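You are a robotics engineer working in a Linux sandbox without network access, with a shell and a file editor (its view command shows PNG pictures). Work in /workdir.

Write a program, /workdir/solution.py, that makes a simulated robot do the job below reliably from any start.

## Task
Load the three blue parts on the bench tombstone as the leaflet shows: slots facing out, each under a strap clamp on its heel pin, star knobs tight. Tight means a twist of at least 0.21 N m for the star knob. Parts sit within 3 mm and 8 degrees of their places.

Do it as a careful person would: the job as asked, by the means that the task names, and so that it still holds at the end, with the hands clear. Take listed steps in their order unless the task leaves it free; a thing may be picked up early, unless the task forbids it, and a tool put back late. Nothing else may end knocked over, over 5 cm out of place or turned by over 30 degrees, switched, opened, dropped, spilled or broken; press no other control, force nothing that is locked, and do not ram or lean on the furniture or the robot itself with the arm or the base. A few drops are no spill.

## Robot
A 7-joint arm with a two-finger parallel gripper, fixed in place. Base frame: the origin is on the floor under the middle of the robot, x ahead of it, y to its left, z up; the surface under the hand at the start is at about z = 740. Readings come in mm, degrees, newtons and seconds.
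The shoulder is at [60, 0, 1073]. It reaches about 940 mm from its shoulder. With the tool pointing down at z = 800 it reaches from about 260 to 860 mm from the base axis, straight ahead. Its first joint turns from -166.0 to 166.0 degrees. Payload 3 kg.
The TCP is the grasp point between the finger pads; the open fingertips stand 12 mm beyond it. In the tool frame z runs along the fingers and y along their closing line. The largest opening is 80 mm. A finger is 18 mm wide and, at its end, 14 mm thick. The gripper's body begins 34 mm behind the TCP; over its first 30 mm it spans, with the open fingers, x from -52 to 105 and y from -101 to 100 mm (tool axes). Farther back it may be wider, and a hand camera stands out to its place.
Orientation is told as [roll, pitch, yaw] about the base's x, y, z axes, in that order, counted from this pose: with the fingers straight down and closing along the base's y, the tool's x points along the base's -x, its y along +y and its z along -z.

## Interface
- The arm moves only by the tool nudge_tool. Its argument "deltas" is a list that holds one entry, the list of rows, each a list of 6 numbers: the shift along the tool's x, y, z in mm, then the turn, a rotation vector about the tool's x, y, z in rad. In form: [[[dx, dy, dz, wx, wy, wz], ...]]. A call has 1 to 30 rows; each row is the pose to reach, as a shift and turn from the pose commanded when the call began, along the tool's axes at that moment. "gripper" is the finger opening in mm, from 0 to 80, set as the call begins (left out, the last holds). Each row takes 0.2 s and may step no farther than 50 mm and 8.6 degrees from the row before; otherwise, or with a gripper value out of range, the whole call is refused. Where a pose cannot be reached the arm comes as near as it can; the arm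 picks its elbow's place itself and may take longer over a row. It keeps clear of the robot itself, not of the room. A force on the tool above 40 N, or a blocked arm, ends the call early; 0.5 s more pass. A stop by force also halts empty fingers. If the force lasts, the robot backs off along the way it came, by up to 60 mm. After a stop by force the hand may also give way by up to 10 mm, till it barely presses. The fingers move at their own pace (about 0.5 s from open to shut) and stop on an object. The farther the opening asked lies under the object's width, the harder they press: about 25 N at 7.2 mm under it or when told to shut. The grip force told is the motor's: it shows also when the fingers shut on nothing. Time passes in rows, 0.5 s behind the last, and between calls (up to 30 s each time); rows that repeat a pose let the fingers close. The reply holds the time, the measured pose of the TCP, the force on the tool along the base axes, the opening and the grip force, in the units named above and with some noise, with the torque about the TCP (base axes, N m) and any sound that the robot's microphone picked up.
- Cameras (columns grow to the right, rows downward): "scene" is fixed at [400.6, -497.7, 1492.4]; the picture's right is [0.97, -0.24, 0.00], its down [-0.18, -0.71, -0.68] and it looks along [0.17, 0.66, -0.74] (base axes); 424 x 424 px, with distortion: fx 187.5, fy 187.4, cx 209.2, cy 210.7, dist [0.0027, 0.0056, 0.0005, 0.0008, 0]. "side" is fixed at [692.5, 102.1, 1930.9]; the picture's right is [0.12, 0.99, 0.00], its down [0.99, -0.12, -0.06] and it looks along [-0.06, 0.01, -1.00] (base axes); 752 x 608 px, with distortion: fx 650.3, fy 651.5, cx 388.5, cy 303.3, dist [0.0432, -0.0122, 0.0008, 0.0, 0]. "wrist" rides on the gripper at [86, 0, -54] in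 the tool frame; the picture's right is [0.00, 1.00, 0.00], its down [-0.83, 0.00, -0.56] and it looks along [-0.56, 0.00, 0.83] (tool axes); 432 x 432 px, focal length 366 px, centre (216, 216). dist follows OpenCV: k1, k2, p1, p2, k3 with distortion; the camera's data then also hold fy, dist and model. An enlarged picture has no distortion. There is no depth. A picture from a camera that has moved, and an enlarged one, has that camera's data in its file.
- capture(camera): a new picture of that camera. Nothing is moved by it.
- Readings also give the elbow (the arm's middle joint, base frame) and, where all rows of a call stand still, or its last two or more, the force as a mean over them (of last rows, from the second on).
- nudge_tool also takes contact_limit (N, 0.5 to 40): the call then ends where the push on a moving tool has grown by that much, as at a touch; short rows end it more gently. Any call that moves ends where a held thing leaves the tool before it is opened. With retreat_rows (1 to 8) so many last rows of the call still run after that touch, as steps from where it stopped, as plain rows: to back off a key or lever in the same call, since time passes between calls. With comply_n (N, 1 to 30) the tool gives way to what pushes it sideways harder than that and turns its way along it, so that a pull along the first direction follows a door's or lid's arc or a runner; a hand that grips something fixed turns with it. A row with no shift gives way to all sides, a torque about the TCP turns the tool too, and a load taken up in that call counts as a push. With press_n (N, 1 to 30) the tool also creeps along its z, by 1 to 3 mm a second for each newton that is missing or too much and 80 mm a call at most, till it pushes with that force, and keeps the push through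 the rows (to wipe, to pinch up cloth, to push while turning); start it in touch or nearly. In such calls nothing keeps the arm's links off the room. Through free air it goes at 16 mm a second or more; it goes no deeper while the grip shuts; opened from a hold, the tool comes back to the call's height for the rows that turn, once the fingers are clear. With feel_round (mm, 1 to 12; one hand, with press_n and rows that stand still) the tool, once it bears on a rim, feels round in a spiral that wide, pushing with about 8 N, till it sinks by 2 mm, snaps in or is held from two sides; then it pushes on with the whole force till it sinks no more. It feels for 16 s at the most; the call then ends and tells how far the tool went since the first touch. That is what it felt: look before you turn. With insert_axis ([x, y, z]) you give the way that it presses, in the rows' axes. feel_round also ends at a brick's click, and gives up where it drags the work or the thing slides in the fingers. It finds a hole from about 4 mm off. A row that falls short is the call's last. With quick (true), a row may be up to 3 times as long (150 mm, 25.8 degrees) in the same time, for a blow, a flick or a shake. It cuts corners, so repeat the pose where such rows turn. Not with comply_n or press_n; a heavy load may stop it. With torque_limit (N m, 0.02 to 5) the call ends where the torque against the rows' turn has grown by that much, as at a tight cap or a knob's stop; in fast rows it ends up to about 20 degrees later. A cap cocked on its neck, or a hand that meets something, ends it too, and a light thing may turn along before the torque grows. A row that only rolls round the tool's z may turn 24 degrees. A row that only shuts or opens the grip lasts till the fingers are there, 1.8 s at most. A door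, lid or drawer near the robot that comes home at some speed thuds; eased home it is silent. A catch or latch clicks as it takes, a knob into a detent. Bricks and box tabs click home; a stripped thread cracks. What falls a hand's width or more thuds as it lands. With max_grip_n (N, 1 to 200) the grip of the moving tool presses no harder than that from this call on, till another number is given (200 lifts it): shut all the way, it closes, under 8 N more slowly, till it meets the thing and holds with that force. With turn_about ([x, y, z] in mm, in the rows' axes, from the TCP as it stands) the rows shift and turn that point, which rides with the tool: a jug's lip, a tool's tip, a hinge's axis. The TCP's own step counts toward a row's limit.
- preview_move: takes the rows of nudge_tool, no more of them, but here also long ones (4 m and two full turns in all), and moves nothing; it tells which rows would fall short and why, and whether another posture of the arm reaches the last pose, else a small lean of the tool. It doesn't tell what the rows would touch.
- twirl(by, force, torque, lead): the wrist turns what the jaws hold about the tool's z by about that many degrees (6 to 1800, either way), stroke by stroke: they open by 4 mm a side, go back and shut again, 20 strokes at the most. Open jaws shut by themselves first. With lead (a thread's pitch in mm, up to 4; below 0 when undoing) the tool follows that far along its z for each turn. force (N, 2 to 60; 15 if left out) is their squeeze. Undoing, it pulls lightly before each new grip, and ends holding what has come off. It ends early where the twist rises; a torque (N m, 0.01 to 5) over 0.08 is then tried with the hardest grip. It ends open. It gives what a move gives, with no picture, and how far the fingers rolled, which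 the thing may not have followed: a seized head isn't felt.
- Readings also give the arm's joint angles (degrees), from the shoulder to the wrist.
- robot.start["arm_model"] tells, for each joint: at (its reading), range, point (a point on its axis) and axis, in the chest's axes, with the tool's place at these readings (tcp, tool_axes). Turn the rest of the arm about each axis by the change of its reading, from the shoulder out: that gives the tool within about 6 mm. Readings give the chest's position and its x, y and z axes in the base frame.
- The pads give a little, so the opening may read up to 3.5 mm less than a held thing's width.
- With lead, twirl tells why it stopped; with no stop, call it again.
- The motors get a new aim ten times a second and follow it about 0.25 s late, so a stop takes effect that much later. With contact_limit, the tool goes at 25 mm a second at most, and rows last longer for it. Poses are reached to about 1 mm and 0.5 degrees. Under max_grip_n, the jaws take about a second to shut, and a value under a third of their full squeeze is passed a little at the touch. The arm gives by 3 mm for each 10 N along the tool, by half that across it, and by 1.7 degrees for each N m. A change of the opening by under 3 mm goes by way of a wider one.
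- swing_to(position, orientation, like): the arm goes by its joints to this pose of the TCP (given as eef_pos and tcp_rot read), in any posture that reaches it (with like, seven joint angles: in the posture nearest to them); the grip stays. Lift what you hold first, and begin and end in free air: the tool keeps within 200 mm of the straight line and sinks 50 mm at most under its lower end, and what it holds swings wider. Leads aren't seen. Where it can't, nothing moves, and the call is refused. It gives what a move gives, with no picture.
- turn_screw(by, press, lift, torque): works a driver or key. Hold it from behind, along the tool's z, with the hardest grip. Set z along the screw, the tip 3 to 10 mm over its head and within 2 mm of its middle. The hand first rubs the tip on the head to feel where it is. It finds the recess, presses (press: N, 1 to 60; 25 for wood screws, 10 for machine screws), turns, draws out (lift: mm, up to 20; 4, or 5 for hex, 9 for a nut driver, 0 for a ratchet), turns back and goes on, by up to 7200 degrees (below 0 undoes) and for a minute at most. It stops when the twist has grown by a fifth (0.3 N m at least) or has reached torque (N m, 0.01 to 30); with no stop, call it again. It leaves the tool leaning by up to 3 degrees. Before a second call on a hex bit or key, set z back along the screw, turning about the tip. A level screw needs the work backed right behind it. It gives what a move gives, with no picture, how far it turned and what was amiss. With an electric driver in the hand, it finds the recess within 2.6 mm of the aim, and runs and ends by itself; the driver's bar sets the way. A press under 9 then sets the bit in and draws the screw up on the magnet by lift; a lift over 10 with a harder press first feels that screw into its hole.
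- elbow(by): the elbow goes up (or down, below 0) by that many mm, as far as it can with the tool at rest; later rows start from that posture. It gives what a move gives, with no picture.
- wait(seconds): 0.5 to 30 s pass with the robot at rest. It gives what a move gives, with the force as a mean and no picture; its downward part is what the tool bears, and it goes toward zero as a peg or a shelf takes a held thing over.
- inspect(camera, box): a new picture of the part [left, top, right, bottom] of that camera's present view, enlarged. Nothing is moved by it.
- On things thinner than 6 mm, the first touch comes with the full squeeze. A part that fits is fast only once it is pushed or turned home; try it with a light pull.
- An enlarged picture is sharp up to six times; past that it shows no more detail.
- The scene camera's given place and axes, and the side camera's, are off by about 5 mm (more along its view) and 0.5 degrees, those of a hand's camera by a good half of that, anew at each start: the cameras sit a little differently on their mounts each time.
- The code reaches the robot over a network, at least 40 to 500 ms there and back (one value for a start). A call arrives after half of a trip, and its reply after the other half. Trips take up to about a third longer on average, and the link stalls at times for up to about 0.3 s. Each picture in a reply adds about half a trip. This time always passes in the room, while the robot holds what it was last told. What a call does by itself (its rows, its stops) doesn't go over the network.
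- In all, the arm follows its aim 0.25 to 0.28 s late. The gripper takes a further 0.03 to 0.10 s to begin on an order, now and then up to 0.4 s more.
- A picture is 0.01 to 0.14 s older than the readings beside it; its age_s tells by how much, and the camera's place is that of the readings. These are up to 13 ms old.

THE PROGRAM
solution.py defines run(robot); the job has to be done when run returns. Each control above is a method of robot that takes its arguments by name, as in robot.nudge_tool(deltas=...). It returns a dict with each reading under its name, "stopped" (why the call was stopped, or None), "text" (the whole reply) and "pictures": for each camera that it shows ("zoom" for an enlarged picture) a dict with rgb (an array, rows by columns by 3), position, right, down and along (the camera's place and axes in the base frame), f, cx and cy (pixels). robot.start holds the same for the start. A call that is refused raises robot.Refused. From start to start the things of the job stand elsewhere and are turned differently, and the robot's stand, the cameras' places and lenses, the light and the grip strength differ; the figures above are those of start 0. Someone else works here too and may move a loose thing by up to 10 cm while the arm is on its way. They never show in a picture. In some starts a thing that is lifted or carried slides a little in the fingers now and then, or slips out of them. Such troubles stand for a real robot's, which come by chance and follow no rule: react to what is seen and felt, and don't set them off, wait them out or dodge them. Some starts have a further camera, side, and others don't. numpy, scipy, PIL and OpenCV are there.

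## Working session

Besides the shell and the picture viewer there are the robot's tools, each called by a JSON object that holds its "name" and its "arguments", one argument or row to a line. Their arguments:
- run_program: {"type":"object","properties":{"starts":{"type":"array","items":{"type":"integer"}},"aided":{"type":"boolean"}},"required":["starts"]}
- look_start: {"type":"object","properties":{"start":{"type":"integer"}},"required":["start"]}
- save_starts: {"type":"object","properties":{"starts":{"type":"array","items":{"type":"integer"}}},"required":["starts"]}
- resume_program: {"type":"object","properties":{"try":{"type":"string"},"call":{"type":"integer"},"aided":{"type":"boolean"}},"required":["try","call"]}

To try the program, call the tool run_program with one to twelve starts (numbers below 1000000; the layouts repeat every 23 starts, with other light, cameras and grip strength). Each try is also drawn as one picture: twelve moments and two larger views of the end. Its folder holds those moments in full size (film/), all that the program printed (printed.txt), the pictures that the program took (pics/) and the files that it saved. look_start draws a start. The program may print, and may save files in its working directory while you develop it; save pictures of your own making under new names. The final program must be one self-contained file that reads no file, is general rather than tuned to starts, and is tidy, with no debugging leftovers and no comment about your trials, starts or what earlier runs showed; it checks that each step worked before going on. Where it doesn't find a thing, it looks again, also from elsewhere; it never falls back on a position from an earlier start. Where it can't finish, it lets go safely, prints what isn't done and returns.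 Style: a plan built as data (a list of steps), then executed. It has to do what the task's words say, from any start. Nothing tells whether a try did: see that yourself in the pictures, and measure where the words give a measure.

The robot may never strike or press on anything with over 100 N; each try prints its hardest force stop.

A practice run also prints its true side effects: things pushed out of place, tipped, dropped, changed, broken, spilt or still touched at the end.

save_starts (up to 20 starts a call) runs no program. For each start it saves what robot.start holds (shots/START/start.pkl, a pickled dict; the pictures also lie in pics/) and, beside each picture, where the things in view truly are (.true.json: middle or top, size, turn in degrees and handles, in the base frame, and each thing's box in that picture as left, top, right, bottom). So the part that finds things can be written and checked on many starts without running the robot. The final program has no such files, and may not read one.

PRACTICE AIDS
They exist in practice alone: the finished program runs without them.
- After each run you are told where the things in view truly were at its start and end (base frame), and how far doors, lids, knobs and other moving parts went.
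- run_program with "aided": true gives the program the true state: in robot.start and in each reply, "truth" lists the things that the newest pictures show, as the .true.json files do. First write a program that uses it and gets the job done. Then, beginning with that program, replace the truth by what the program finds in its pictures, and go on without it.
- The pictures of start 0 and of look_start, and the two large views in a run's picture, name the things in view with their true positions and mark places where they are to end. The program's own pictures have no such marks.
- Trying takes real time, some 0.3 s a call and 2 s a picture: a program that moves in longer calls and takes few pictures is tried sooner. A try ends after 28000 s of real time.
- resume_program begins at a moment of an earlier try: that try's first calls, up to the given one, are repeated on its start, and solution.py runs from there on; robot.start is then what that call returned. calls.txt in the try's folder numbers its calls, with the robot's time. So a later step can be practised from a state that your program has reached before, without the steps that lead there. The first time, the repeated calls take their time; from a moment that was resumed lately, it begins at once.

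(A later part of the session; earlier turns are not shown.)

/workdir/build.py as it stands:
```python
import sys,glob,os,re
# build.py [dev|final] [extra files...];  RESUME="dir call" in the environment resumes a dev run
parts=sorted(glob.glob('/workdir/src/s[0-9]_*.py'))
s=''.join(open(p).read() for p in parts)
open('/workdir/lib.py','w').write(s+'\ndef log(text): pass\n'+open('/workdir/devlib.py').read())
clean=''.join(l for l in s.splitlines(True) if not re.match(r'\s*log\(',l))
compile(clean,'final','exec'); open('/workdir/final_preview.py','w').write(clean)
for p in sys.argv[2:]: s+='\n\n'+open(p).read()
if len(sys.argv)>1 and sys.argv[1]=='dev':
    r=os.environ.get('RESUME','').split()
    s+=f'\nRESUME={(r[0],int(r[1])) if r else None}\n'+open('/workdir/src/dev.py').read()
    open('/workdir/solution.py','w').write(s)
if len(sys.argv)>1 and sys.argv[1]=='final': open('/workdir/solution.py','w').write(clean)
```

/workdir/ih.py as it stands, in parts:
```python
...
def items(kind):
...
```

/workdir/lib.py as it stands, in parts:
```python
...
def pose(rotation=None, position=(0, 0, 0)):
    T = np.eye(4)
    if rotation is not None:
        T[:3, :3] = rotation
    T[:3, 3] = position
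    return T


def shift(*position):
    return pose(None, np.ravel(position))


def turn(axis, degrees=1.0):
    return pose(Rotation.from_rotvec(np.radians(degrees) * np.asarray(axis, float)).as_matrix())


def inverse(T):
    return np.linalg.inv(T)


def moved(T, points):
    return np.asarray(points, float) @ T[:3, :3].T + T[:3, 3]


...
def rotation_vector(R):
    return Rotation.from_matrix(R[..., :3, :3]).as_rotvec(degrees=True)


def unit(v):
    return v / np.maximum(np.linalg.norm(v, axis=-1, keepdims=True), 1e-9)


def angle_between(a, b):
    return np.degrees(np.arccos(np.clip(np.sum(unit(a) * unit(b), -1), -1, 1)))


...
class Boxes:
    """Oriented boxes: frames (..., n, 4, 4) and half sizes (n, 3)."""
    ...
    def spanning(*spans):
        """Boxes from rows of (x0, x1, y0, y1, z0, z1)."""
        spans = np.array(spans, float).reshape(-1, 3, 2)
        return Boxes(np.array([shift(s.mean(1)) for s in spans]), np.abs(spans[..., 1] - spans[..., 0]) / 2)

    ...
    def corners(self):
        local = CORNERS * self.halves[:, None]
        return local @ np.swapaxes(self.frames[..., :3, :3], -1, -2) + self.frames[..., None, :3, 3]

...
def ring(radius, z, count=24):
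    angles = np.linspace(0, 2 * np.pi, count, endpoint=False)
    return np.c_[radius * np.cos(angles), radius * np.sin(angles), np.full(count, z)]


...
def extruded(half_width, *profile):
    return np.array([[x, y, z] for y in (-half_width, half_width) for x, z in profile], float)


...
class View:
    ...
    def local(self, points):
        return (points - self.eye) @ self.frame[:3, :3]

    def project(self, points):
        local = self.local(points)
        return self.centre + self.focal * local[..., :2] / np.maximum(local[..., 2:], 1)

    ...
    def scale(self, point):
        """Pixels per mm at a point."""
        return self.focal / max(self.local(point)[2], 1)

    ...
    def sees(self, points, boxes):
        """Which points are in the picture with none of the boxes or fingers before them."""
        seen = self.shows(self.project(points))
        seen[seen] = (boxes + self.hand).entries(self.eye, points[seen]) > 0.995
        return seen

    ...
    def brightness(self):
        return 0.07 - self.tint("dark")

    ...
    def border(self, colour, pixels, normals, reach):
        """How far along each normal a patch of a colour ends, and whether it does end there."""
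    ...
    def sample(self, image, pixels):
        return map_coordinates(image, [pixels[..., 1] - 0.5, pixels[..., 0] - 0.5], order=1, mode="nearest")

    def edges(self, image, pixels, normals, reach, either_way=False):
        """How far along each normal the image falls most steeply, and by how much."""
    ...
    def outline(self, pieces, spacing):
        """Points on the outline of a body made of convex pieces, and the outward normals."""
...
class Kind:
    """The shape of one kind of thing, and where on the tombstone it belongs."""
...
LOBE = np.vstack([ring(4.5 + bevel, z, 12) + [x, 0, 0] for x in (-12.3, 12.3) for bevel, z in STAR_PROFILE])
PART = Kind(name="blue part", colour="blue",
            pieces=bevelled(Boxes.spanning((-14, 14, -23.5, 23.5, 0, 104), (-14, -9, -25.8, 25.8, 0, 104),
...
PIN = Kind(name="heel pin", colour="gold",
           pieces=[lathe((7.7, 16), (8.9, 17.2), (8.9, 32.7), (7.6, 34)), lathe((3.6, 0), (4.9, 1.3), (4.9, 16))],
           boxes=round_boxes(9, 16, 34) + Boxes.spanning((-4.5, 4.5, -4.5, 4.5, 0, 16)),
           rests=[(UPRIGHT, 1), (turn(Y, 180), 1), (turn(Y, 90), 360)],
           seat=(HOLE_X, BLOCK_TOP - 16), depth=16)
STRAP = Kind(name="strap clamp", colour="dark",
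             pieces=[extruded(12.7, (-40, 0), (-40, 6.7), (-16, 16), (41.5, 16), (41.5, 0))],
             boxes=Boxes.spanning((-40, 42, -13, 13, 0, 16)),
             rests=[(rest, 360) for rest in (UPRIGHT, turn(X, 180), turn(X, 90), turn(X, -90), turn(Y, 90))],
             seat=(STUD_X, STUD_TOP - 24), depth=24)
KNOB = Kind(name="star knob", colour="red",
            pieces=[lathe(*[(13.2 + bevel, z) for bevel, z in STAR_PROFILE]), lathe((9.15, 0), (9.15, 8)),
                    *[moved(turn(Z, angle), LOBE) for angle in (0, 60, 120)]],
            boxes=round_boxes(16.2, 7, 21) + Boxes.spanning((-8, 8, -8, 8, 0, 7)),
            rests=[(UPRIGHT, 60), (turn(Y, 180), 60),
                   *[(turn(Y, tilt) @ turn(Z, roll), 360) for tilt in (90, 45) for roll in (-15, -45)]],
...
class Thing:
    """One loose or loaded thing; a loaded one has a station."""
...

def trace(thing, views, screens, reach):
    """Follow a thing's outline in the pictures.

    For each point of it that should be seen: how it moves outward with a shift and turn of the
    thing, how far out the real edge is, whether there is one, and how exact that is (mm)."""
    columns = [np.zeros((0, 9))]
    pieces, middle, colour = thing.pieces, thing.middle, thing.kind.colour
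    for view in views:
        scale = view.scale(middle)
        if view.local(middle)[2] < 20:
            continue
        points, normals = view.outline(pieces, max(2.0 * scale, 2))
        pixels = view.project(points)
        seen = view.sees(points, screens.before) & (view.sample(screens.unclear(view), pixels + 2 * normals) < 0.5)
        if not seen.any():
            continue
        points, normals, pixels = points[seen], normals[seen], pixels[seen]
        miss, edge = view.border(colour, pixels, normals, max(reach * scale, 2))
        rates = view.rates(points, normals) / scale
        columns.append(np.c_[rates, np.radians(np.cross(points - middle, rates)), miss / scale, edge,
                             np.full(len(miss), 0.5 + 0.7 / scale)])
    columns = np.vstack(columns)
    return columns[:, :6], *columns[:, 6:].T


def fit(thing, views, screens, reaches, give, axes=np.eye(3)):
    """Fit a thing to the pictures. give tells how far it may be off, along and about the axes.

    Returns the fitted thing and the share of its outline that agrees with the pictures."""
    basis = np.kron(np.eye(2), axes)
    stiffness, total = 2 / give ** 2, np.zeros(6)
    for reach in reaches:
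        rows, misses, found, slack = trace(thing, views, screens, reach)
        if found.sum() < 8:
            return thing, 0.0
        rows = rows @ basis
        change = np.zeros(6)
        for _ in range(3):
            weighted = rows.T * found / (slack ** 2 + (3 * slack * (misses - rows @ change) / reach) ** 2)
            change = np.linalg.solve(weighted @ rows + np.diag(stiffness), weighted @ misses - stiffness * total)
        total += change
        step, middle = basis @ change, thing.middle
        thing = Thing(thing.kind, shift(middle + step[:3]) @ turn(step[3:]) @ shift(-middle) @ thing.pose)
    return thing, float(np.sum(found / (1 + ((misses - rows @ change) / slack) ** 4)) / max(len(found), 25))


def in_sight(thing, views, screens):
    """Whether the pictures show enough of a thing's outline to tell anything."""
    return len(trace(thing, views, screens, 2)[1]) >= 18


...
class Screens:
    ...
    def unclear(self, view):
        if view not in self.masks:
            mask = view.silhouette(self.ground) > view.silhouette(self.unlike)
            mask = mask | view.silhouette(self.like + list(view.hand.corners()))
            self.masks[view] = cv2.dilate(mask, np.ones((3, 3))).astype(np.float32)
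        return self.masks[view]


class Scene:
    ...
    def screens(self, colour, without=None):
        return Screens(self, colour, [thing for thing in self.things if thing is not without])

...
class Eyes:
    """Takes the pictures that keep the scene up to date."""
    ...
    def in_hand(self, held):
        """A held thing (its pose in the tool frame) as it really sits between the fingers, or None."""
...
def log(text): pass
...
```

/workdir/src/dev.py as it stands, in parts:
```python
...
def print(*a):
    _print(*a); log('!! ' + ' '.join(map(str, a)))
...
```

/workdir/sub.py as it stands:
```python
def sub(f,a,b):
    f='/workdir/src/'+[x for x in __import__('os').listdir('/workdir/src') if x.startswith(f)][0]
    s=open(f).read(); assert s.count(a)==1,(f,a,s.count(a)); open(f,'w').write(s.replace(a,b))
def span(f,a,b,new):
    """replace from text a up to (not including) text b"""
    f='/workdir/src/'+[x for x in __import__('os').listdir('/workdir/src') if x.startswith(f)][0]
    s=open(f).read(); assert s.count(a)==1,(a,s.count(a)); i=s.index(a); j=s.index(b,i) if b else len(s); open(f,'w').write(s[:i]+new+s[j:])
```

View /workdir/v/a.png

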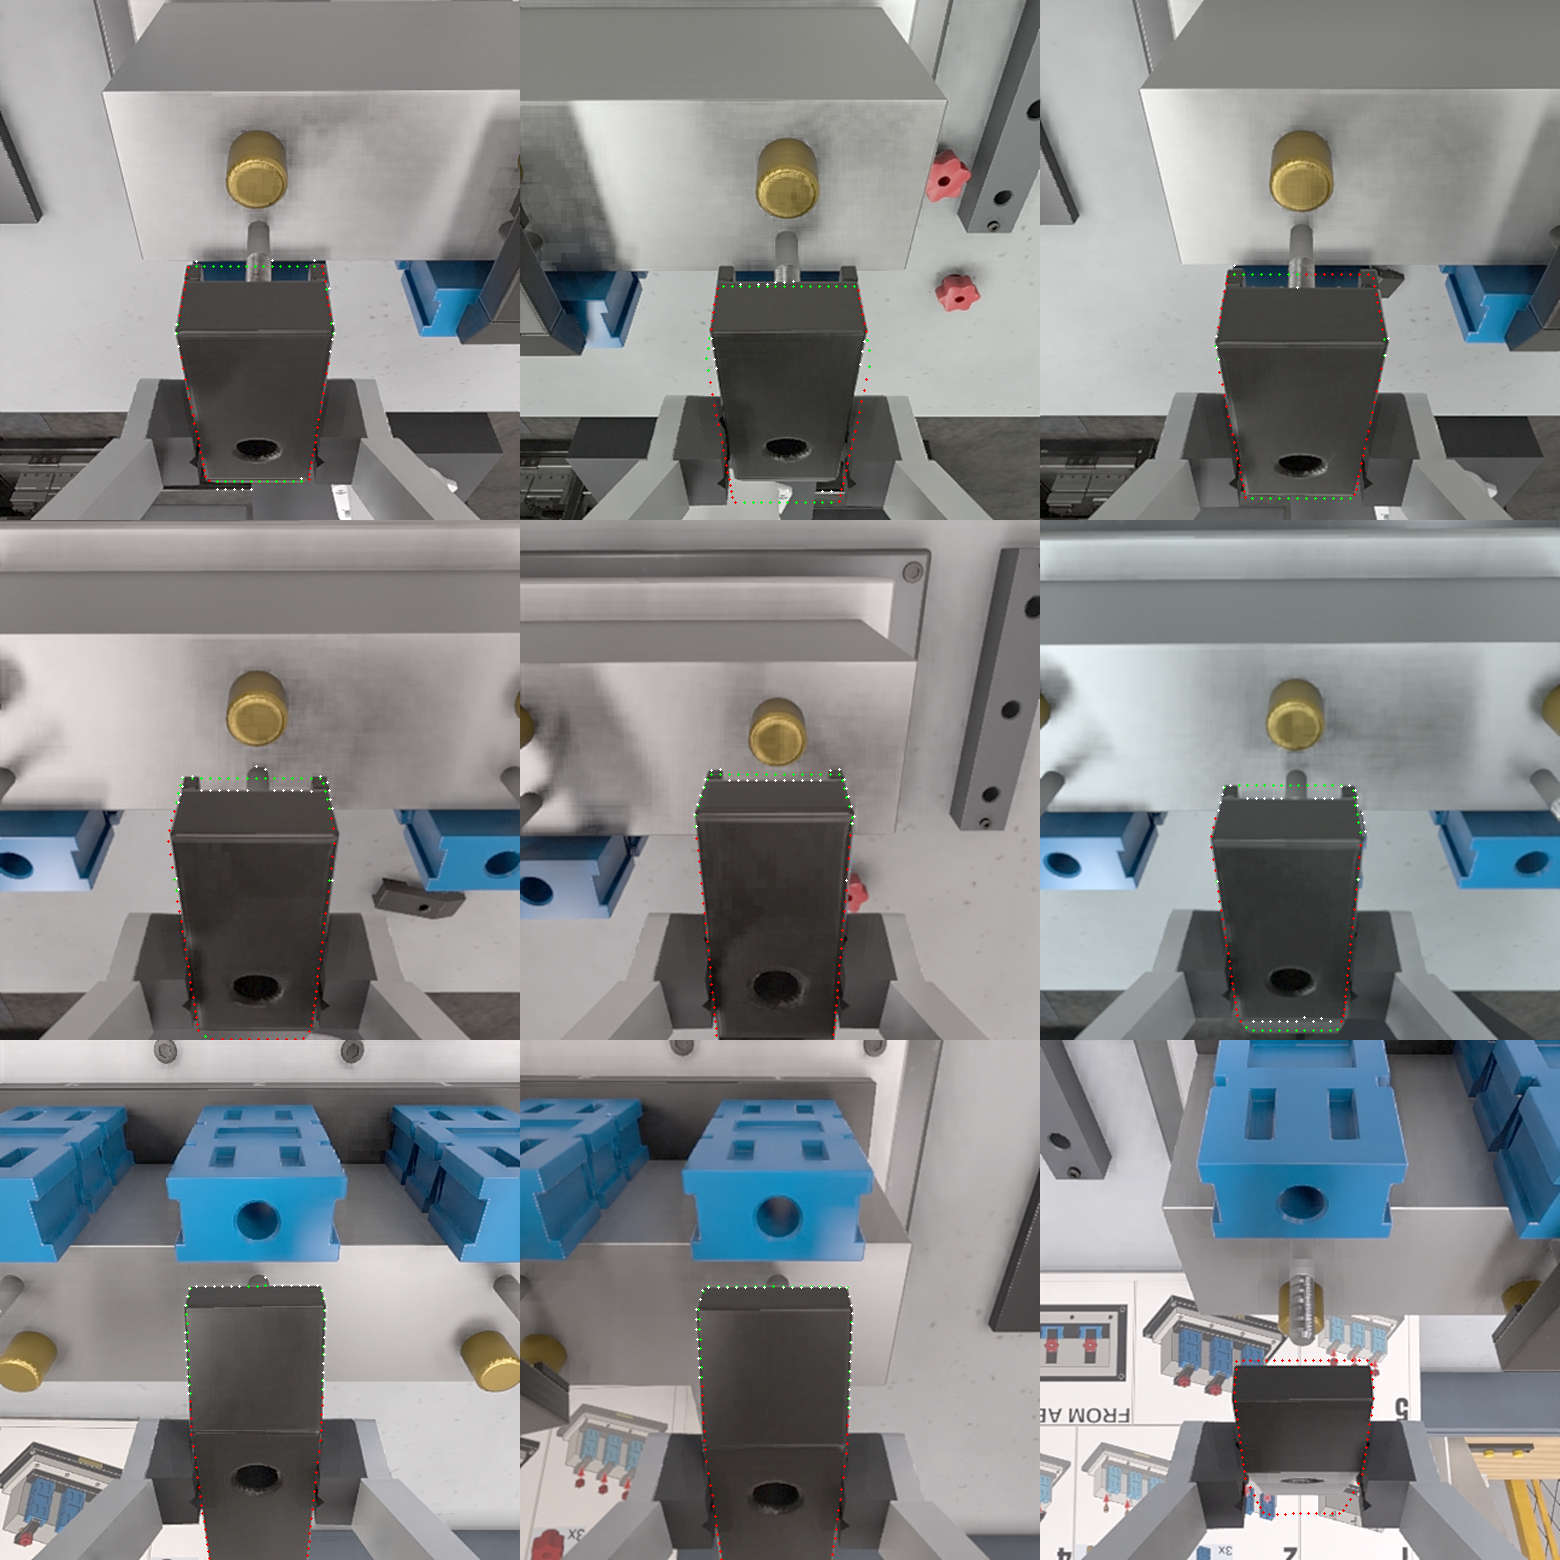

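```bash
cd /workdir && export OMP_NUM_THREADS=1 OPENBLAS_NUM_THREADS=1 && cat > t40.py <<'E'
from ih import *
import sys
I=items(STRAP)
def model(under=4.0,lug=9.6,tail=41.5,w=12.7):
    return [extruded(w,(-40,under),(-40,6.7),(-16,16),(tail,16),(tail,under)),
            *Boxes.spanning((-40,-24,-w,w,0,6),(17.5,tail,lug,w,0,6),(17.5,tail,-w,-lug,0,6)).corners()]
# measure misses along the tail at the nominal pose
for under in (3.5,):
  STRAP.pieces=model(under)
  for i in (1,13,22,27,31,35,38,42,45,48,70,71):
    v,th,sc,r=I[i]; scr=sc.screens('dark'); s=v.scale(th.middle)
    P,N=v.outline(th.pieces,2); px=v.project(P); L=moved(inverse(th.pose),P)
    m,h=v.border('dark',px,N,2*s); m=m/np.array([v.scale(p) for p in P])
    mid=h&(L[:,0]>41)&(abs(L[:,2]-under)<.01)&(abs(L[:,1])<8)&(abs(L[:,1])>3)
    foot=h&(L[:,0]>41)&(L[:,2]<.01)&(abs(abs(L[:,1])-11.1)<.8)
    inner=h&(L[:,0]>41)&(abs(abs(L[:,1])-9.6)<.01)&(L[:,2]>.7)&(L[:,2]<2.7)
    outer=h&(L[:,0]>41)&(abs(abs(L[:,1])-12.7)<.01)&(L[:,2]>.7)&(L[:,2]<2.7)
    side=h&(L[:,0]>41)&(abs(abs(L[:,1])-12.7)<.01)&(L[:,2]>5)
    print(i,*[f'{n} {np.median(m[k]):.2f}({k.sum()})' if k.any() else n+' -' for n,k in (('mid',mid),('foot',foot),('inner',inner),('outer',outer),('side',side))])
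E
python3 t40.py
```

```text
1 mid -0.67(12) foot 1.10(6) inner - outer 0.53(6) side 0.28(26)
13 mid -0.18(12) foot 1.59(6) inner - outer 0.16(6) side 0.13(25)
22 mid -0.21(14) foot 0.29(6) inner - outer 0.19(3) side 0.07(28)
27 mid -0.20(11) foot 0.33(7) inner - outer 0.27(6) side 0.12(20)
31 mid 0.30(10) foot 0.85(7) inner - outer 0.46(4) side 0.27(14)
35 mid -0.24(11) foot 0.24(6) inner - outer -0.10(5) side -0.12(21)
38 mid -0.42(11) foot 0.07(6) inner - outer 0.16(6) side -0.30(19)
42 mid -0.54(11) foot -0.04(6) inner - outer 0.43(5) side -0.06(21)
45 mid -0.09(11) foot 0.46(7) inner - outer 0.34(6) side -0.09(21)
48 mid -0.44(11) foot 0.01(8) inner - outer 0.10(6) side -0.11(20)
70 mid -0.06(13) foot 0.39(7) inner - outer 0.22(8) side -0.07(30)
71 mid -0.01(13) foot 0.44(8) inner - outer 0.24(8) side 0.11(30)
```

```bash
cd /workdir && export OMP_NUM_THREADS=1 OPENBLAS_NUM_THREADS=1 && python3 - <<'E'
from sub import *
sub('s4','''             pieces=[extruded(12.7, (-40, 0), (-40, 6.7), (-16, 16), (41.5, 16), (41.5, 0))],
''','''             pieces=[extruded(12.7, (-40, 4), (-40, 6.7), (-16, 16), (41.7, 16), (41.7, 4)), *STRAP_FEET.corners()],
''')
sub('s4','''PART = Kind(name''','''STRAP_FEET = Boxes.spanning((-40, -24, -12.7, 12.7, 0, 6), (17.5, 41.7, 9.7, 12.7, 0, 6), (17.5, 41.7, -12.7, -9.7, 0, 6))
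PART = Kind(name''')
E
python3 build.py; cat > t41.py <<'E'
from ih import *
import sys
kind={'s':STRAP,'p':PART,'n':PIN,'k':KNOB}[sys.argv[1]]
I=items(kind)
for i,(v,th,sc,r) in enumerate(I):
    scr=sc.screens(kind.colour); tool=r['tool']; cam=moved(inverse(th.pose),v.eye)
    if not in_sight(th,[v],scr): print(i,r['d'][5:],'not in sight'); continue
    firm = fit(th, [v], scr, (2, 1.5, 1), np.array([0.7, 0.3, 0.3, 0.3, 0.7, 0.5]), tool[:3, :3])
    slid = fit(th, [v], scr, (12, 9, 6, 4, 3, 2, 1.5, 1), np.array([8, 0.3, 8, 0.5, 15, 1]), tool[:3, :3])
    f=lambda t:(((t.middle-th.middle)@tool[:3,:3]).round(1)[[0,2]],(rotation_vector(t.pose@inverse(th.pose))@tool[:3,:3]).round(1)[1])
    if len(sys.argv)>2 and firm[1]>0.7 and slid[1]<firm[1]+0.1: continue
    print(i,r['d'][5:],r['k'],'tail' if cam[0]>0 else 'nose','firm %.2f'%firm[1],*f(firm[0]),'slid %.2f'%slid[1],*f(slid[0]),'*' if slid[1]>firm[1]+.1 else '')
E
python3 t41.py s | sed 's/  */ /g'
```

```text
0 027_start46 325 nose firm 0.87 [ 0.1 -0.1] 0.2 slid 0.88 [ 0.7 -0.9] 0.4 
1 027_start46 348 tail firm 0.48 [-0.3 -0.1] 0.2 slid 0.62 [ 0.1 -1.7] -1.2 *
2 027_start46 350 tail firm 0.49 [-0.2 -0. ] 0.1 slid 0.62 [-0. -3.9] -5.2 *
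3 027_start46 352 tail firm 0.61 [0.2 0. ] -0.1 slid 0.99 [ 1.3 -0. ] 1.8 *
4 027_start46 356 tail firm 0.00 [0. 0.] -0.0 slid 0.76 [4.2 5.8] 9.8 *
5 027_start46 358 tail firm 0.26 [-0.2 -0.1] -0.4 slid 0.78 [ 3.4 -1.6] -1.5 *
6 027_start46 360 tail firm 0.21 [0.3 0. ] 0.1 slid 0.72 [4.8 4.8] 9.6 *
7 027_start46 382 nose firm 0.85 [ 0. -0.1] 0.2 slid 0.86 [ 0.5 -0.9] 0.4 
8 027_start49 270 nose firm 0.47 [0.9 0.1] -0.4 slid 0.76 [0.7 1.1] -2.0 *
9 027_start49 292 nose firm 0.79 [-0.3 -0.1] 0.3 slid 0.85 [ 0.2 -0.9] 0.4 
10 027_start49 314 tail firm 0.00 [0. 0.] 0.0 slid 0.65 [0.8 4.9] 0.2 *
11 027_start49 316 tail firm 0.00 [-0. 0.] 0.0 slid 0.77 [0.5 5. ] 0.3 *
12 027_start50 322 nose firm 0.86 [-0.2 -0.1] 0.3 slid 0.92 [ 0.6 -1.1] 0.7 
13 027_start50 343 tail firm 0.54 [0.2 0. ] -0.1 slid 0.61 [1.4 3.8] 6.7 
14 027_start50 345 tail firm 0.64 [ 0.2 -0. ] 0.1 slid 0.84 [2. 2.8] 6.8 *
15 027_start50 347 tail firm 0.56 [ 0.2 -0. ] 0.0 slid 0.76 [1.8 3.2] 6.7 *
16 027_start50 369 nose firm 0.97 [-0.1 -0.1] 0.2 slid 1.00 [ 0.3 -0.5] 0.5 
17 027_start58 275 nose firm 0.87 [-0. -0.] 0.1 slid 0.87 [ 0.1 -0.4] -0.3 
18 027_start58 298 nose firm 0.92 [-0.1 -0.1] 0.2 slid 0.93 [ 0.3 -0.8] 0.1 
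19 027_start58 322 nose firm 0.88 [-0.2 -0.1] 0.2 slid 0.66 [ 9.1 -5.9] 13.0 
20 027_start59 308 nose firm 0.95 [-0.1 -0. ] 0.1 slid 0.93 [ 0.2 -0.4] 0.2 
21 027_start59 330 nose firm 0.99 [ 0.1 -0.1] 0.2 slid 1.00 [ 0.6 -0.7] 0.5 
22 027_start59 354 tail firm 0.90 [0.2 0.1] 0.3 slid 0.92 [0.3 0.2] 0.7 
23 027_start59 356 tail firm 0.83 [0. 0.] 0.2 slid 0.85 [ 0.2 -0.1] 0.5 
24 027_start62 200 nose firm 0.92 [-0.5 -0.1] 0.3 slid 0.94 [-0.2 -0.8] 0.7 
25 027_start62 221 nose firm 0.96 [-0.5 -0.1] 0.3 slid 0.96 [-0.3 0. ] 1.5 
26 027_start62 241 nose firm 0.84 [-0.3 -0.1] 0.2 slid 0.67 [ 8.3 -7. ] 12.9 
27 027_start64 214 tail firm 0.90 [-0. -0.] 0.1 slid 0.87 [0.4 0.6] 2.0 
28 027_start64 216 tail firm 0.94 [-0.3 -0. ] 0.2 slid 0.90 [-0.1 0.9] 2.1 
29 027_start64 218 tail firm 0.97 [0.2 0. ] 0.0 slid 0.91 [0.5 0.8] 2.0 
30 027_start64 239 nose firm 0.96 [ 0. -0.1] 0.2 slid 0.98 [ 0.5 -0.7] 0.5 
31 027_start64 265 tail firm 0.96 [0.4 0. ] 0.0 slid 0.96 [0.6 0.6] 1.9 
32 027_start64 267 tail firm 0.95 [ 0.1 -0. ] 0.0 slid 0.96 [0.2 0.7] 1.7 
33 027_start67 304 nose firm 0.93 [-0.1 -0. ] 0.1 slid 0.93 [ 0. -0.2] 0.4 
34 027_start67 327 nose firm 0.98 [-0.1 -0.1] 0.2 slid 0.98 [ 0.1 -0.3] 0.3 
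35 027_start67 350 tail firm 0.64 [-0.1 -0. ] 0.1 slid 0.74 [ 0.2 -1.2] -1.3 
36 027_start67 352 tail firm 0.78 [-0.2 -0. ] 0.2 slid 0.77 [-0. -0.1] 0.4 
37 027_start71 223 nose firm 0.83 [-0.3 -0.1] 0.2 slid 0.84 [ 0. -0.9] -0.4 
38 027_start71 246 tail firm 0.65 [-0.2 -0. ] 0.1 slid 0.96 [0.1 1.1] 2.8 *
39 027_start71 248 tail firm 0.66 [-0.1 -0. ] 0.1 slid 0.92 [-0. 1.3] 2.7 *
40 027_start71 250 tail firm 0.59 [0.5 0. ] -0.3 slid 0.95 [1.3 1. ] 2.9 *
41 027_start71 271 nose firm 0.78 [ 0. -0.] 0.1 slid 0.67 [ 7.1 -5.4] 11.1 
42 027_start77 268 tail firm 0.66 [-0.2 -0.1] 0.3 slid 0.94 [0.3 0.5] 2.6 *
43 027_start77 270 tail firm 0.57 [ 0. -0.] 0.1 slid 0.77 [0.5 0.8] 2.4 *
44 027_start77 272 tail firm 0.64 [-0.2 -0. ] 0.2 slid 0.82 [0.3 0.8] 2.6 *
45 027_start77 293 tail firm 0.63 [ 0.1 -0. ] 0.1 slid 0.96 [0.6 0.8] 2.6 *
46 027_start77 295 tail firm 0.58 [0.3 0. ] -0.0 slid 0.85 [0.9 0.7] 2.3 *
47 027_start77 316 nose firm 0.74 [-0.3 -0.1] 0.1 slid 0.79 [10.1 -8.8] 15.8 
48 027_start79 263 tail firm 0.66 [-0.3 -0. ] 0.1 slid 0.84 [-0.3 1.3] 2.4 *
49 027_start79 265 tail firm 0.72 [-0.1 -0. ] 0.1 slid 0.72 [-0.2 0. ] 0.2 
50 027_start79 267 tail firm 0.66 [-0.2 -0. ] 0.1 slid 0.84 [-0.1 1.3] 2.4 *
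51 027_start79 271 tail firm 0.31 [-0.2 -0. ] -0.0 slid 0.78 [0.1 0.4] -5.1 *
52 027_start79 292 nose firm 0.97 [0.6 0. ] -0.0 slid 0.98 [0.8 0.1] 0.6 
53 027_start79 335 tail firm 0.96 [-0.5 0.1] 0.3 slid 0.98 [-1. 0.9] -0.3 
54 027_start91 381 nose firm 0.86 [-0.1 -0. ] 0.1 slid 0.86 [-0. -0.3] 0.0 
55 027_start91 402 nose firm 0.70 [-0.1 0. ] -0.0 slid 0.73 [-0.2 0.6] 0.9 
56 027_start91 424 nose firm 0.77 [-0. -0.] 0.0 slid 0.80 [ 0.4 -0.1] 0.9 
57 026_start1 248 nose firm 0.86 [-0.3 -0.1] 0.3 slid 0.86 [ 0.3 -1. ] 0.5 
58 026_start1 280 nose firm 0.85 [ 0.2 -0. ] 0.1 slid 0.85 [ 0.7 -1. ] -0.2 
59 026_start1 302 nose firm 0.79 [-0.3 -0.1] 0.2 slid 0.79 [ 0. -0.6] 0.4 
60 026_start14 225 nose firm 0.90 [ 0.2 -0. ] 0.1 slid 0.90 [ 0.6 -0.5] 0.3 
61 026_start14 247 nose firm 0.97 [ 0.2 -0. ] 0.1 slid 0.97 [ 0.5 -0.6] -0.0 
62 026_start14 269 nose firm 0.94 [-0.6 -0.1] 0.3 slid 1.00 [-0.1 -0.5] 1.0 
63 026_start15 211 nose firm 0.84 [-0.1 -0.1] 0.3 slid 0.86 [ 0.6 -1.1] 0.6 
64 026_start15 233 nose firm 0.93 [-0.4 -0.1] 0.4 slid 0.95 [ 0.3 -1.2] 0.9 
65 026_start15 253 nose firm 1.00 [0.9 0.1] -0.3 slid 1.00 [1.3 0.2] 0.4 
66 026_start17 228 nose firm 0.86 [ 0. -0.1] 0.2 slid 0.90 [ 0.7 -1. ] 0.3 
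67 026_start17 250 nose firm 0.89 [-0.4 -0.1] 0.3 slid 0.86 [ 0. -0.5] 1.0 
68 026_start17 270 nose firm 0.98 [-0.1 -0.1] 0.2 slid 1.00 [ 0.6 -0.6] 0.9 
69 026_start19 280 nose firm 0.73 [-0.1 -0. ] 0.0 slid 0.75 [ 0.1 -0.3] 0.1 
70 026_start19 305 tail firm 0.79 [0.1 0. ] -0.2 slid 0.74 [0.7 4.1] 6.0 
71 026_start19 327 tail firm 0.82 [0.3 0.1] 0.2 slid 0.82 [0.3 0.4] 0.5 
72 026_start19 329 tail firm 0.86 [0.2 0.1] 0.3 slid 0.84 [0.5 0.1] 0.6 
73 026_start20 200 nose firm 0.94 [ 0.1 -0. ] 0.1 slid 0.95 [ 0.4 -0.4] 0.6 
74 026_start20 222 nose firm 0.92 [-0.2 -0.1] 0.3 slid 0.91 [ 0.2 -0.6] 0.5 
75 026_start20 246 nose firm 0.83 [-0.2 -0.1] 0.2 slid 0.84 [ 1.2 -0.5] 6.6 
76 026_start22 254 nose firm 0.88 [-0.3 -0.1] 0.2 slid 0.88 [-0. -0.5] 0.3 
77 026_start22 275 nose firm 0.73 [-0.2 -0. ] 0.0 slid 0.73 [-0.5 0.6] 0.7 
78 026_start22 297 nose firm 0.85 [ 0.2 -0. ] 0.1 slid 0.62 [ 8.1 -4.9] 11.7 
79 026_start7 238 nose firm 0.84 [-0.4 -0.1] 0.4 slid 0.88 [ 0.3 -1.2] 0.8 
80 026_start7 261 nose firm 0.90 [-0.5 -0.1] 0.2 slid 0.90 [-0.3 -0.6] -0.0 
81 026_start7 not in sight
```

```bash
cd /workdir && export OMP_NUM_THREADS=1 OPENBLAS_NUM_THREADS=1 && cat > t42.py <<'E'
import re,glob,collections,numpy as np
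out=collections.defaultdict(list); felt=collections.defaultdict(list)
for f in sorted(glob.glob('runs/02[567]_start*/log.txt')):
    kind=None
    for l in open(f):
        m=re.match(r'load (\w+ \w+)',l)
        if m: kind=m[1]
        m=re.match(r'  left (\S+) early (\S+)',l)
        if m: out[kind].append(float(m[1]))
        m=re.match(r'  felt: left (\S+)',l)
        if m: felt[kind].append((out[kind][-1],float(m[1])))
for k in out: print(k,sorted(out[k]),'\n  felt',felt[k])
E
python3 t42.py; python3 t41.py p x | sed 's/  */ /g'; echo; python3 t41.py k x | sed 's/  */ /g' | head -30
```

```text
blue part [-0.9, -0.6, -0.6, -0.5, -0.5, -0.5, -0.5, -0.4, -0.4, -0.4, -0.4, -0.4, -0.4, -0.4, -0.3, -0.3, -0.3, -0.3, -0.3, -0.3, -0.3, -0.3, -0.3, -0.3, -0.3, -0.3, -0.3, -0.3, -0.2, -0.2, -0.2, -0.2, -0.2, -0.2, -0.2, -0.2, -0.2, -0.2, -0.2, -0.2, -0.2, -0.2, -0.1, -0.1, -0.1, -0.1, -0.1, -0.1, -0.1, -0.1, -0.1, -0.0, -0.0, -0.0, 0.0, -0.0, 0.0, 0.0, 0.0, 0.0, 0.1, 0.1, 0.1, 0.1, 0.1, 0.1, 0.1, 0.2, 0.3, 0.3, 0.4, 1.0, 2.1, 4.1, 5.3, 11.6, 11.6, 11.6, 11.6, 12.2, 12.3, 13.2, 18.9] 
  felt [(18.9, -0.0), (12.3, 0.9), (11.6, -0.9), (11.6, 0.2), (11.6, -0.9), (13.2, 0.3), (12.2, 0.2), (11.6, -0.0)]
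heel pin [0.9, 1.3, 1.3, 1.3, 1.4, 1.4, 1.5, 1.5, 1.5, 1.5, 1.6, 1.6, 1.6, 1.6, 1.7, 1.7, 1.7, 1.7, 1.7, 1.7, 1.8, 1.9, 1.9, 1.9, 2.0, 2.0, 2.0, 2.0, 2.0, 2.0, 2.0, 2.0, 2.1, 2.1, 2.1, 2.1, 2.1, 2.1, 2.1, 2.1, 2.1, 2.1, 2.2, 2.2, 2.2, 2.2, 2.3, 2.3, 2.3, 2.3, 2.4, 2.4, 2.4, 2.4, 2.5, 2.6, 2.6, 2.9, 3.3, 3.3, 3.5, 6.0, 6.2, 6.3, 7.2, 7.7, 14.0, 14.3, 14.3, 14.4, 14.6, 14.7, 14.8, 14.9, 14.9, 14.9, 15.2, 15.3, 15.6, 16.7, 17.5] 
  felt [(14.9, 1.1), (14.3, 0.8), (15.2, 0.7), (14.7, 0.7), (14.8, 0.8), (14.3, 1.4), (14.9, 1.1), (15.6, 1.3), (16.7, 3.8), (14.9, 2.4), (14.0, 0.5), (14.4, 1.0), (15.3, 1.2), (14.6, 1.0), (17.5, 5.1)]
strap clamp [-0.8, -0.6, -0.6, -0.5, -0.5, -0.4, -0.4, -0.4, -0.4, -0.4, -0.4, -0.3, -0.3, -0.3, -0.3, -0.3, -0.3, -0.3, -0.3, -0.3, -0.2, -0.2, -0.2, -0.2, -0.2, -0.2, -0.2, -0.2, -0.2, -0.2, -0.1, -0.1, -0.1, -0.1, -0.1, -0.1, -0.1, -0.0, 0.0, 0.0, -0.0, -0.0, -0.0, -0.0, 0.0, 0.1, 0.1, 0.2, 0.2, 0.2, 0.2, 0.3, 0.3, 0.3, 0.3, 0.5, 0.5, 0.5, 0.8, 0.9, 1.2, 2.6, 2.8, 3.5, 3.6, 3.9, 3.9, 4.1, 4.3, 4.8, 4.9, 5.8, 10.8, 17.6, 18.2, 18.5, 18.6, 18.9, 20.1, 20.1, 23.8] 
  felt [(20.1, 1.1), (20.1, -0.6), (23.8, 3.4)]
star knob [-1.3, -1.3, -1.2, -1.0, -1.0, -0.9, -0.9, -0.9, -0.9, -0.9, -0.9, -0.9, -0.8, -0.8, -0.8, -0.8, -0.8, -0.8, -0.8, -0.7, -0.7, -0.7, -0.7, -0.7, -0.7, -0.7, -0.7, -0.7, -0.7, -0.7, -0.6, -0.6, -0.6, -0.6, -0.6, -0.6, -0.6, -0.6, -0.5, -0.5, -0.5, -0.5, -0.5, -0.5, -0.5, -0.5, -0.5, -0.5, -0.4, -0.4, -0.4, -0.4, -0.4, -0.4, -0.4, -0.4, -0.4, -0.3, -0.3, -0.3, -0.3, -0.3, -0.3, -0.2, -0.2, -0.2, -0.1, -0.1, -0.1, -0.1, 0.0, 0.1, 0.2, 0.3, 0.3, 0.5, 0.9, 1.5] 
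  felt []
5 027_start46 197 nose firm 0.63 [0.2 0.2] 0.1 slid 0.75 [0.2 2.4] 2.2 *
33 027_start67 147 nose firm 0.19 [-0.7 -0.1] 0.5 slid 0.86 [ 2.8 -1.1] -0.2 *
34 027_start67 149 nose firm 0.18 [-0.6 -0.2] 0.6 slid 0.86 [ 2.8 -1.2] -0.2 *
50 027_start91 243 tail firm 0.73 [-0.3 0.1] -0.4 slid 0.86 [-2.6 -2.2] -6.2 *
66 026_start17 97 nose firm 0.63 [-0.7 -0.1] 0.2 slid 0.77 [-0.2 0.9] 1.8 *

3 027_start46 587 nose firm 0.62 [0.3 0.1] -0.2 slid 0.71 [0.1 0.3] -2.5 
6 027_start46 677 nose firm 0.60 [0.1 0.1] -0.1 slid 0.63 [ 1.5 -0.9] -2.8 
11 027_start50 399 nose firm 0.60 [-0.6 -0.1] 0.0 slid 0.84 [ 1.5 -2.2] -1.0 *
12 027_start50 401 nose firm 0.61 [-0.6 -0.1] -0.0 slid 0.84 [ 1. -1.8] -0.7 *
14 027_start50 553 nose firm 0.22 [-0.1 -0. ] 0.0 slid 0.44 [ 0.2 -0.6] 19.7 *
15 027_start50 555 nose firm 0.29 [-0.1 -0. ] 0.0 slid 0.39 [0.5 0.1] 19.3 *
16 027_start50 576 nose firm 0.80 [0.4 0. ] -0.1 slid 0.95 [ 2.2 -1.1] 0.2 *
46 027_start91 546 nose firm 0.00 [0. 0.] 0.0 slid 0.97 [1.7 2.9] 1.1 *
47 027_start91 548 nose firm 0.00 [0. 0.] -0.0 slid 0.81 [1.1 4.4] 3.6 *
62 026_start19 not in sight
63 026_start19 not in sight
64 026_start19 460 tail firm 0.00 [0. 0.] 0.0 slid 0.65 [-1.6 7.1] 8.5 *
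65 026_start19 not in sight
66 026_start19 not in sight
69 026_start20 not in sight
70 026_start20 394 nose firm 0.65 [-0.5 -0.1] 0.0 slid 0.76 [ 0.3 -1. ] -0.4 *
77 026_start7 472 tail firm 0.67 [0.1 0.1] 0.1 slid 0.69 [-0.3 0.9] 4.4 
```

```bash
cd /workdir && export OMP_NUM_THREADS=1 OPENBLAS_NUM_THREADS=1 && cat > t43.py <<'E'
from ih import *
I=items(STRAP)
ims=[]
for i in (1,13,22,27,31,42,0,30,47,55,19,78):
    v,th,sc,r=I[i]
    # ortho picture of the top face round the hole
    g=np.stack(np.meshgrid(np.arange(-12,12,.08),np.arange(-12,12,.08),[16]),-1)[:,:,0]
    px=v.project(moved(th.pose,g)); b=np.log(v.sample(v.brightness(),px))
    im=cv2.cvtColor(((b-b.min())/(np.percentile(b,97)-b.min())*255).clip(0,255).astype(np.uint8),cv2.COLOR_GRAY2BGR)
    cv2.circle(im,(150,150),int(5.35/.08),(0,255,0),1)
    cv2.putText(im,f'{i} {np.exp(b.min()):.2f} {np.exp(np.median(b)):.2f}',(5,20),0,.6,(0,255,255),2)
    ims.append(im)
cv2.imwrite('v/a.png',np.vstack([np.hstack(ims[i:i+4]) for i in (0,4,8)]))
E
python3 t43.py
```

```text
(no output)
```

View /workdir/v/a.png

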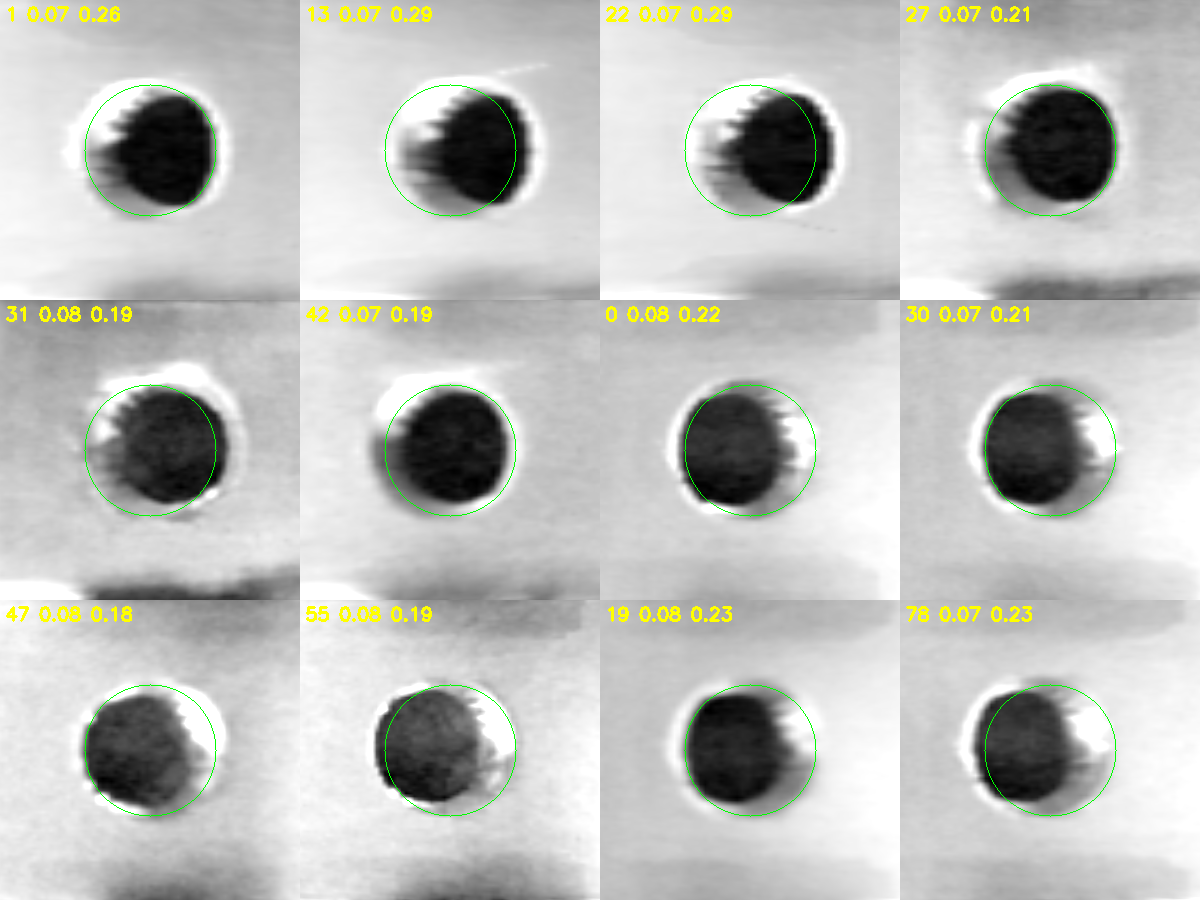

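```bash
cd /workdir && export OMP_NUM_THREADS=1 OPENBLAS_NUM_THREADS=1 && python3 - <<'E'
from sub import *
span('s4','def trace(thing','def fit(thing','''def outline_edges(thing, view, screens, reach):
    """Points of a thing's outline that should be seen, their normals, how far out the real edge is, and if it is."""
    points, normals = view.outline(thing.pieces, max(2.0 * view.scale(thing.middle), 2))
    pixels = view.project(points)
    seen = view.sees(points, screens.before) & (view.sample(screens.unclear(view), pixels + 2 * normals) < 0.5)
    return points[seen], normals[seen], *view.border(thing.kind.colour, pixels[seen], normals[seen], reach)


def hole_edges(strap, view, screens, reach):
    """The same for the near rim of a strap's hole, which shows black from close by."""
    eye, rim = moved(inverse(strap.pose), view.eye), ring(5.1, 16, 30)
    points = moved(strap.pose, rim)
    pixels = view.project(points)
    normals = unit(np.roll(pixels, -1, 0) - np.roll(pixels, 1, 0))[:, ::-1] * [-1, 1]
    seen = view.sees(points, screens.before) & (rim[:, :2] @ eye[:2] > 0) & (angle_between(eye - 16 * Z, Z) < 68)
    miss, height = view.edges(-np.log(view.brightness()), pixels[seen], normals[seen], reach)
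    return points[seen], normals[seen], miss, height > 0.12


def trace(thing, views, screens, reach):
    """Follow a thing's edges in the pictures.

    For each point of them that should be seen: how it moves outward with a shift and turn of the
    thing, how far out the real edge is, whether there is one, and how exact that is (mm)."""
    columns, middle = [np.zeros((0, 9))], thing.middle
    for view in views:
        scale = view.scale(middle)
        if view.local(middle)[2] < 20:
            continue
        close_up = thing.kind is STRAP and view.local(middle)[2] < 180
        for follow in (outline_edges, hole_edges) if close_up else (outline_edges,):
            points, normals, miss, found = follow(thing, view, screens, max(reach * scale, 2))
            rates = view.rates(points, normals) / scale
            columns.append(np.c_[rates, np.radians(np.cross(points - middle, rates)), miss / scale, found,
                                 np.full(len(miss), 0.5 + 0.7 / scale)])
    columns = np.vstack(columns)
    return columns[:, :6], *columns[:, 6:].T


''')
E
python3 build.py; cat > t44.py <<'E'
from ih import *
I=items(STRAP)
for i in (1,13,22,27,31,42,0,30,47,55,19,78):
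    v,th,sc,r=I[i]; P,N,m,f=hole_edges(th,v,sc.screens('dark'),8); s=v.scale(th.middle)
    _,h=v.edges(-np.log(v.brightness()),v.project(P),N,8)
    print(i,(m/s).round(1),np.median(h).round(2))
print(outline_edges(Thing(STRAP,shift(500,0,0)@th.pose),v,sc.screens('dark'),8)[2:])
E
python3 t44.py| sed 's/  */ /g'
```

```text
1 [-0. 0.1 0.1 0.1 0.2 0.1 -0.3 -0.8 -0.1 -0.3 0. 0.1 0.1 0.
 0. ] 1.61
13 [ 0.6 0.6 0.6 0.6 0.6 0.3 0.3 0.4 -0.7 0.2 0.5 0.7 0.7 0.7
 0.6] 1.66
22 [ 0.7 0.8 0.7 0.7 0.7 0.2 0.1 0.3 -0.4 0.2 0.5 0.7 0.7 0.7
 0.8] 1.84
27 [ 0.1 0.1 0. 0. -0.1 -0.6 -0.8 -1.1 -0.2 0. 0.4 0.4 0.3 0.2
 0.1] 1.27
31 [ 0.9 0.8 0.8 0.4 0.1 -0.4 -0.6 -1. 0.2 0. 0.3 0.6 0.8 0.9
 0.8] 0.98
42 [-0.3 -0.4 -0.4 -0.3 -0.4 -0.6 -0.8 -0.9 -0.3 -0.2 -0.1 -0.1 -0.2 -0.3
 -0.3] 1.22
0 [-0.7 -0.4 -0.1 0.4 0.4 0.4 0.4 0.4 0.4 0.4 0.5 0.5 0. 0.6
 0.6] 1.33
30 [-0.8 -0.5 -0.2 0.2 0.2 0.2 0.2 0.3 0.2 0.3 0.3 0.4 0. -0.2
 -0.6] 1.31
47 [-0.6 -0.5 -0.3 -0.1 0.2 0.2 0.2 0.3 0.2 0.1 0.1 -0.1 -0.4 -0.5
 -0.7] 0.85
55 [-1.1 -0.9 -0.5 -0.1 0.2 0.6 0.7 0.8 0.8 0.9 0.8 0.7 0.4 0.
 -0.3] 1.09
19 [-0.9 -0.6 -0.4 0.1 0.1 0.1 0.1 0.1 0.1 0.2 0.2 0.2 -0. -0.4
 -0.6] 1.17
78 [ 0.2 -0.7 -0.3 0.3 0.6 0.6 0.6 0.7 0.7 0.8 0.9 0.8 0.4 -0.1
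 0.9] 1.36
(array([], dtype=float64), array([], dtype=bool))
```

```bash
cd /workdir && export OMP_NUM_THREADS=1 OPENBLAS_NUM_THREADS=1 && python3 - <<'E'
from sub import *
sub('s4','ring(5.1, 16, 30)','ring(5.35, 16, 40)')
sub('s4','''    seen = view.sees(points, screens.before) & (rim[:, :2] @ eye[:2] > 0) & (angle_between(eye - 16 * Z, Z) < 68)
''','''    near = (angle_between(rim[:, :2], eye[:2]) < 65) & (angle_between(eye - 16 * Z, Z) < 68)
    seen = near & view.sees(points, screens.before)
''')
sub('s4','height > 0.12','height > 0.3')
E
python3 build.py; cat > t45.py <<'E'
from ih import *
import sys, lib
kind={'s':STRAP,'p':PART,'n':PIN,'k':KNOB}[sys.argv[1]]
I=items(kind); seen=set(); stats={}
class Cam:
    def take(s,*a): return s.v
class A: pass
for i,(v,th,sc,r) in enumerate(I):
    if (r['d'],r['n']) in seen: continue
    seen.add((r['d'],r['n']))
    e=Eyes.__new__(Eyes); e.scene=sc; e.camera=Cam(); e.camera.v=v; e.pilot=A(); e.pilot.arm=A(); e.pilot.arm.tool=r['tool']
    scr=sc.screens(kind.colour); sc.screens=lambda c:scr
    row=[]; base=None
    for name,P in (('0',np.eye(4)),('z5',shift(0,0,-5)),('z2',shift(0,0,-2.5)),('r8',turn(Y,8)),('r-8',turn(Y,-8)),('z6r5',shift(1,0,-6)@turn(Y,-5)),('x3',shift(3,0,0))):
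        res=e.in_hand(Thing(kind,P@r['first']))
        if res is None: row.append('None'); stats.setdefault(name,[]).append((99,99)); continue
        ref=r['first'] if base is None else base
        ch=inverse(ref)@res.pose; err=(np.hypot(*ch[:2,3]),ch[2,3],rotation_vector(ch)[1])
        if base is None: base=res.pose
        stats.setdefault(name,[]).append((err[0],abs(err[2])))
        row.append('.' if err[0]<1.2 and abs(err[2])<3 else '%s(%.1f,%.1f,%.0f)'%(name,*err))
    if any(x!='.' for x in row): print(i,r['d'][5:],*row)
for k,s in stats.items(): s=np.array(s); print(k,'median',np.median(s,0).round(2),'bad',((s[:,0]>1.2)|(s[:,1]>3)).sum(),'of',len(s))
E
grep -n "def log" lib.py | head -2; time python3 t45.py s
```

```text
1958:def log(text): pass
1 027_start46 . z5(2.2,-0.4,2) . r8(1.8,-0.4,2) . . .
4 027_start46 0(4.4,-2.2,-4) . . . . . x3(0.3,-3.9,-5)
7 027_start46 . z5(10.9,9.9,10) . r8(3.0,0.2,7) r-8(3.0,-0.0,-8) z6r5(10.2,11.7,6) .
10 027_start49 . . . . . None .
13 027_start50 . z5(1.7,-3.7,-7) z2(1.6,-3.8,-7) r8(1.6,-3.8,-7) r-8(1.5,-3.8,-7) z6r5(1.8,-3.7,-7) x3(1.7,-3.7,-7)
19 027_start58 . z5(10.2,8.9,9) . r8(11.6,4.9,15) r-8(3.0,0.1,-8) z6r5(0.8,5.7,-6) .
26 027_start62 . z5(9.9,9.1,10) . r8(3.1,0.2,7) r-8(2.8,0.0,-8) z6r5(0.8,5.7,-6) x3(10.7,6.8,14)
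27 027_start64 . . . r8(1.5,0.1,-2) . . x3(1.5,0.1,-2)
35 027_start67 . . . . r-8(1.6,-0.4,-4) . .
38 027_start71 0(1.4,-0.2,-3) . . . . . .
41 027_start71 . z5(7.8,7.7,7) . r8(3.0,0.2,7) r-8(2.8,0.0,-8) z6r5(0.6,5.7,-5) x3(8.9,5.2,12)
42 027_start77 0(2.1,0.9,-3) . . . . . .
45 027_start77 0(2.2,0.4,-3) . . . . . .
47 027_start77 . z5(10.5,12.9,12) . r8(2.9,0.5,8) r-8(2.3,-0.2,-8) z6r5(0.3,5.9,-5) x3(10.6,12.4,12)
48 027_start79 . z5(1.2,-0.2,-3) z2(1.2,-0.2,-3) r8(1.2,-0.2,-3) . z6r5(1.2,-0.2,-3) x3(1.2,-0.2,-3)
51 027_start79 0(0.9,-0.6,5) . . . . . .
55 027_start91 . . . . r-8(2.2,-0.2,-8) . .
56 027_start91 . . . r8(1.2,-2.3,4) . . .
59 026_start1 . z5(8.1,7.8,7) . r8(3.3,0.2,7) . z6r5(0.8,5.7,-6) .
62 026_start14 . . . r8(1.0,-1.3,3) . . .
65 026_start15 0(1.4,-1.1,2) . . . . . .
68 026_start17 . . . r8(1.1,-1.2,4) . . .
69 026_start19 . . . . r-8(2.3,-0.1,-8) . .
70 026_start19 . z5(1.0,-4.0,-6) z2(1.0,-4.1,-6) r8(1.1,-4.2,-6) r-8(0.7,-3.8,-5) z6r5(0.9,-4.0,-6) x3(1.1,-4.1,-6)
75 026_start20 . z5(2.7,-0.5,8) z2(2.7,-0.5,8) r8(2.7,-0.5,8) r-8(2.6,-0.5,8) z6r5(2.7,-0.5,8) x3(2.7,-0.5,8)
78 026_start22 . z5(8.0,7.0,7) . r8(10.2,3.9,14) . z6r5(7.8,10.0,3) .
81 026_start7 . z5(1.9,4.6,0) . r8(2.5,-1.7,8) r-8(2.2,2.1,-8) z6r5(1.8,6.4,-5) x3(2.8,-1.1,0)
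0 median [0.23 0.19] bad 6 of 62
z5 median [0.57 1.81] bad 13 of 62
z2 median [0.52 1.71] bad 4 of 62
r8 median [0.59 2.12] bad 17 of 62
r-8 median [0.52 1.75] bad 12 of 62
z6r5 median [0.54 1.73] bad 13 of 62
x3 median [0.57 1.88] bad 10 of 62
real	0m10.190s
user	0m9.816s
sys	0m0.369s
```

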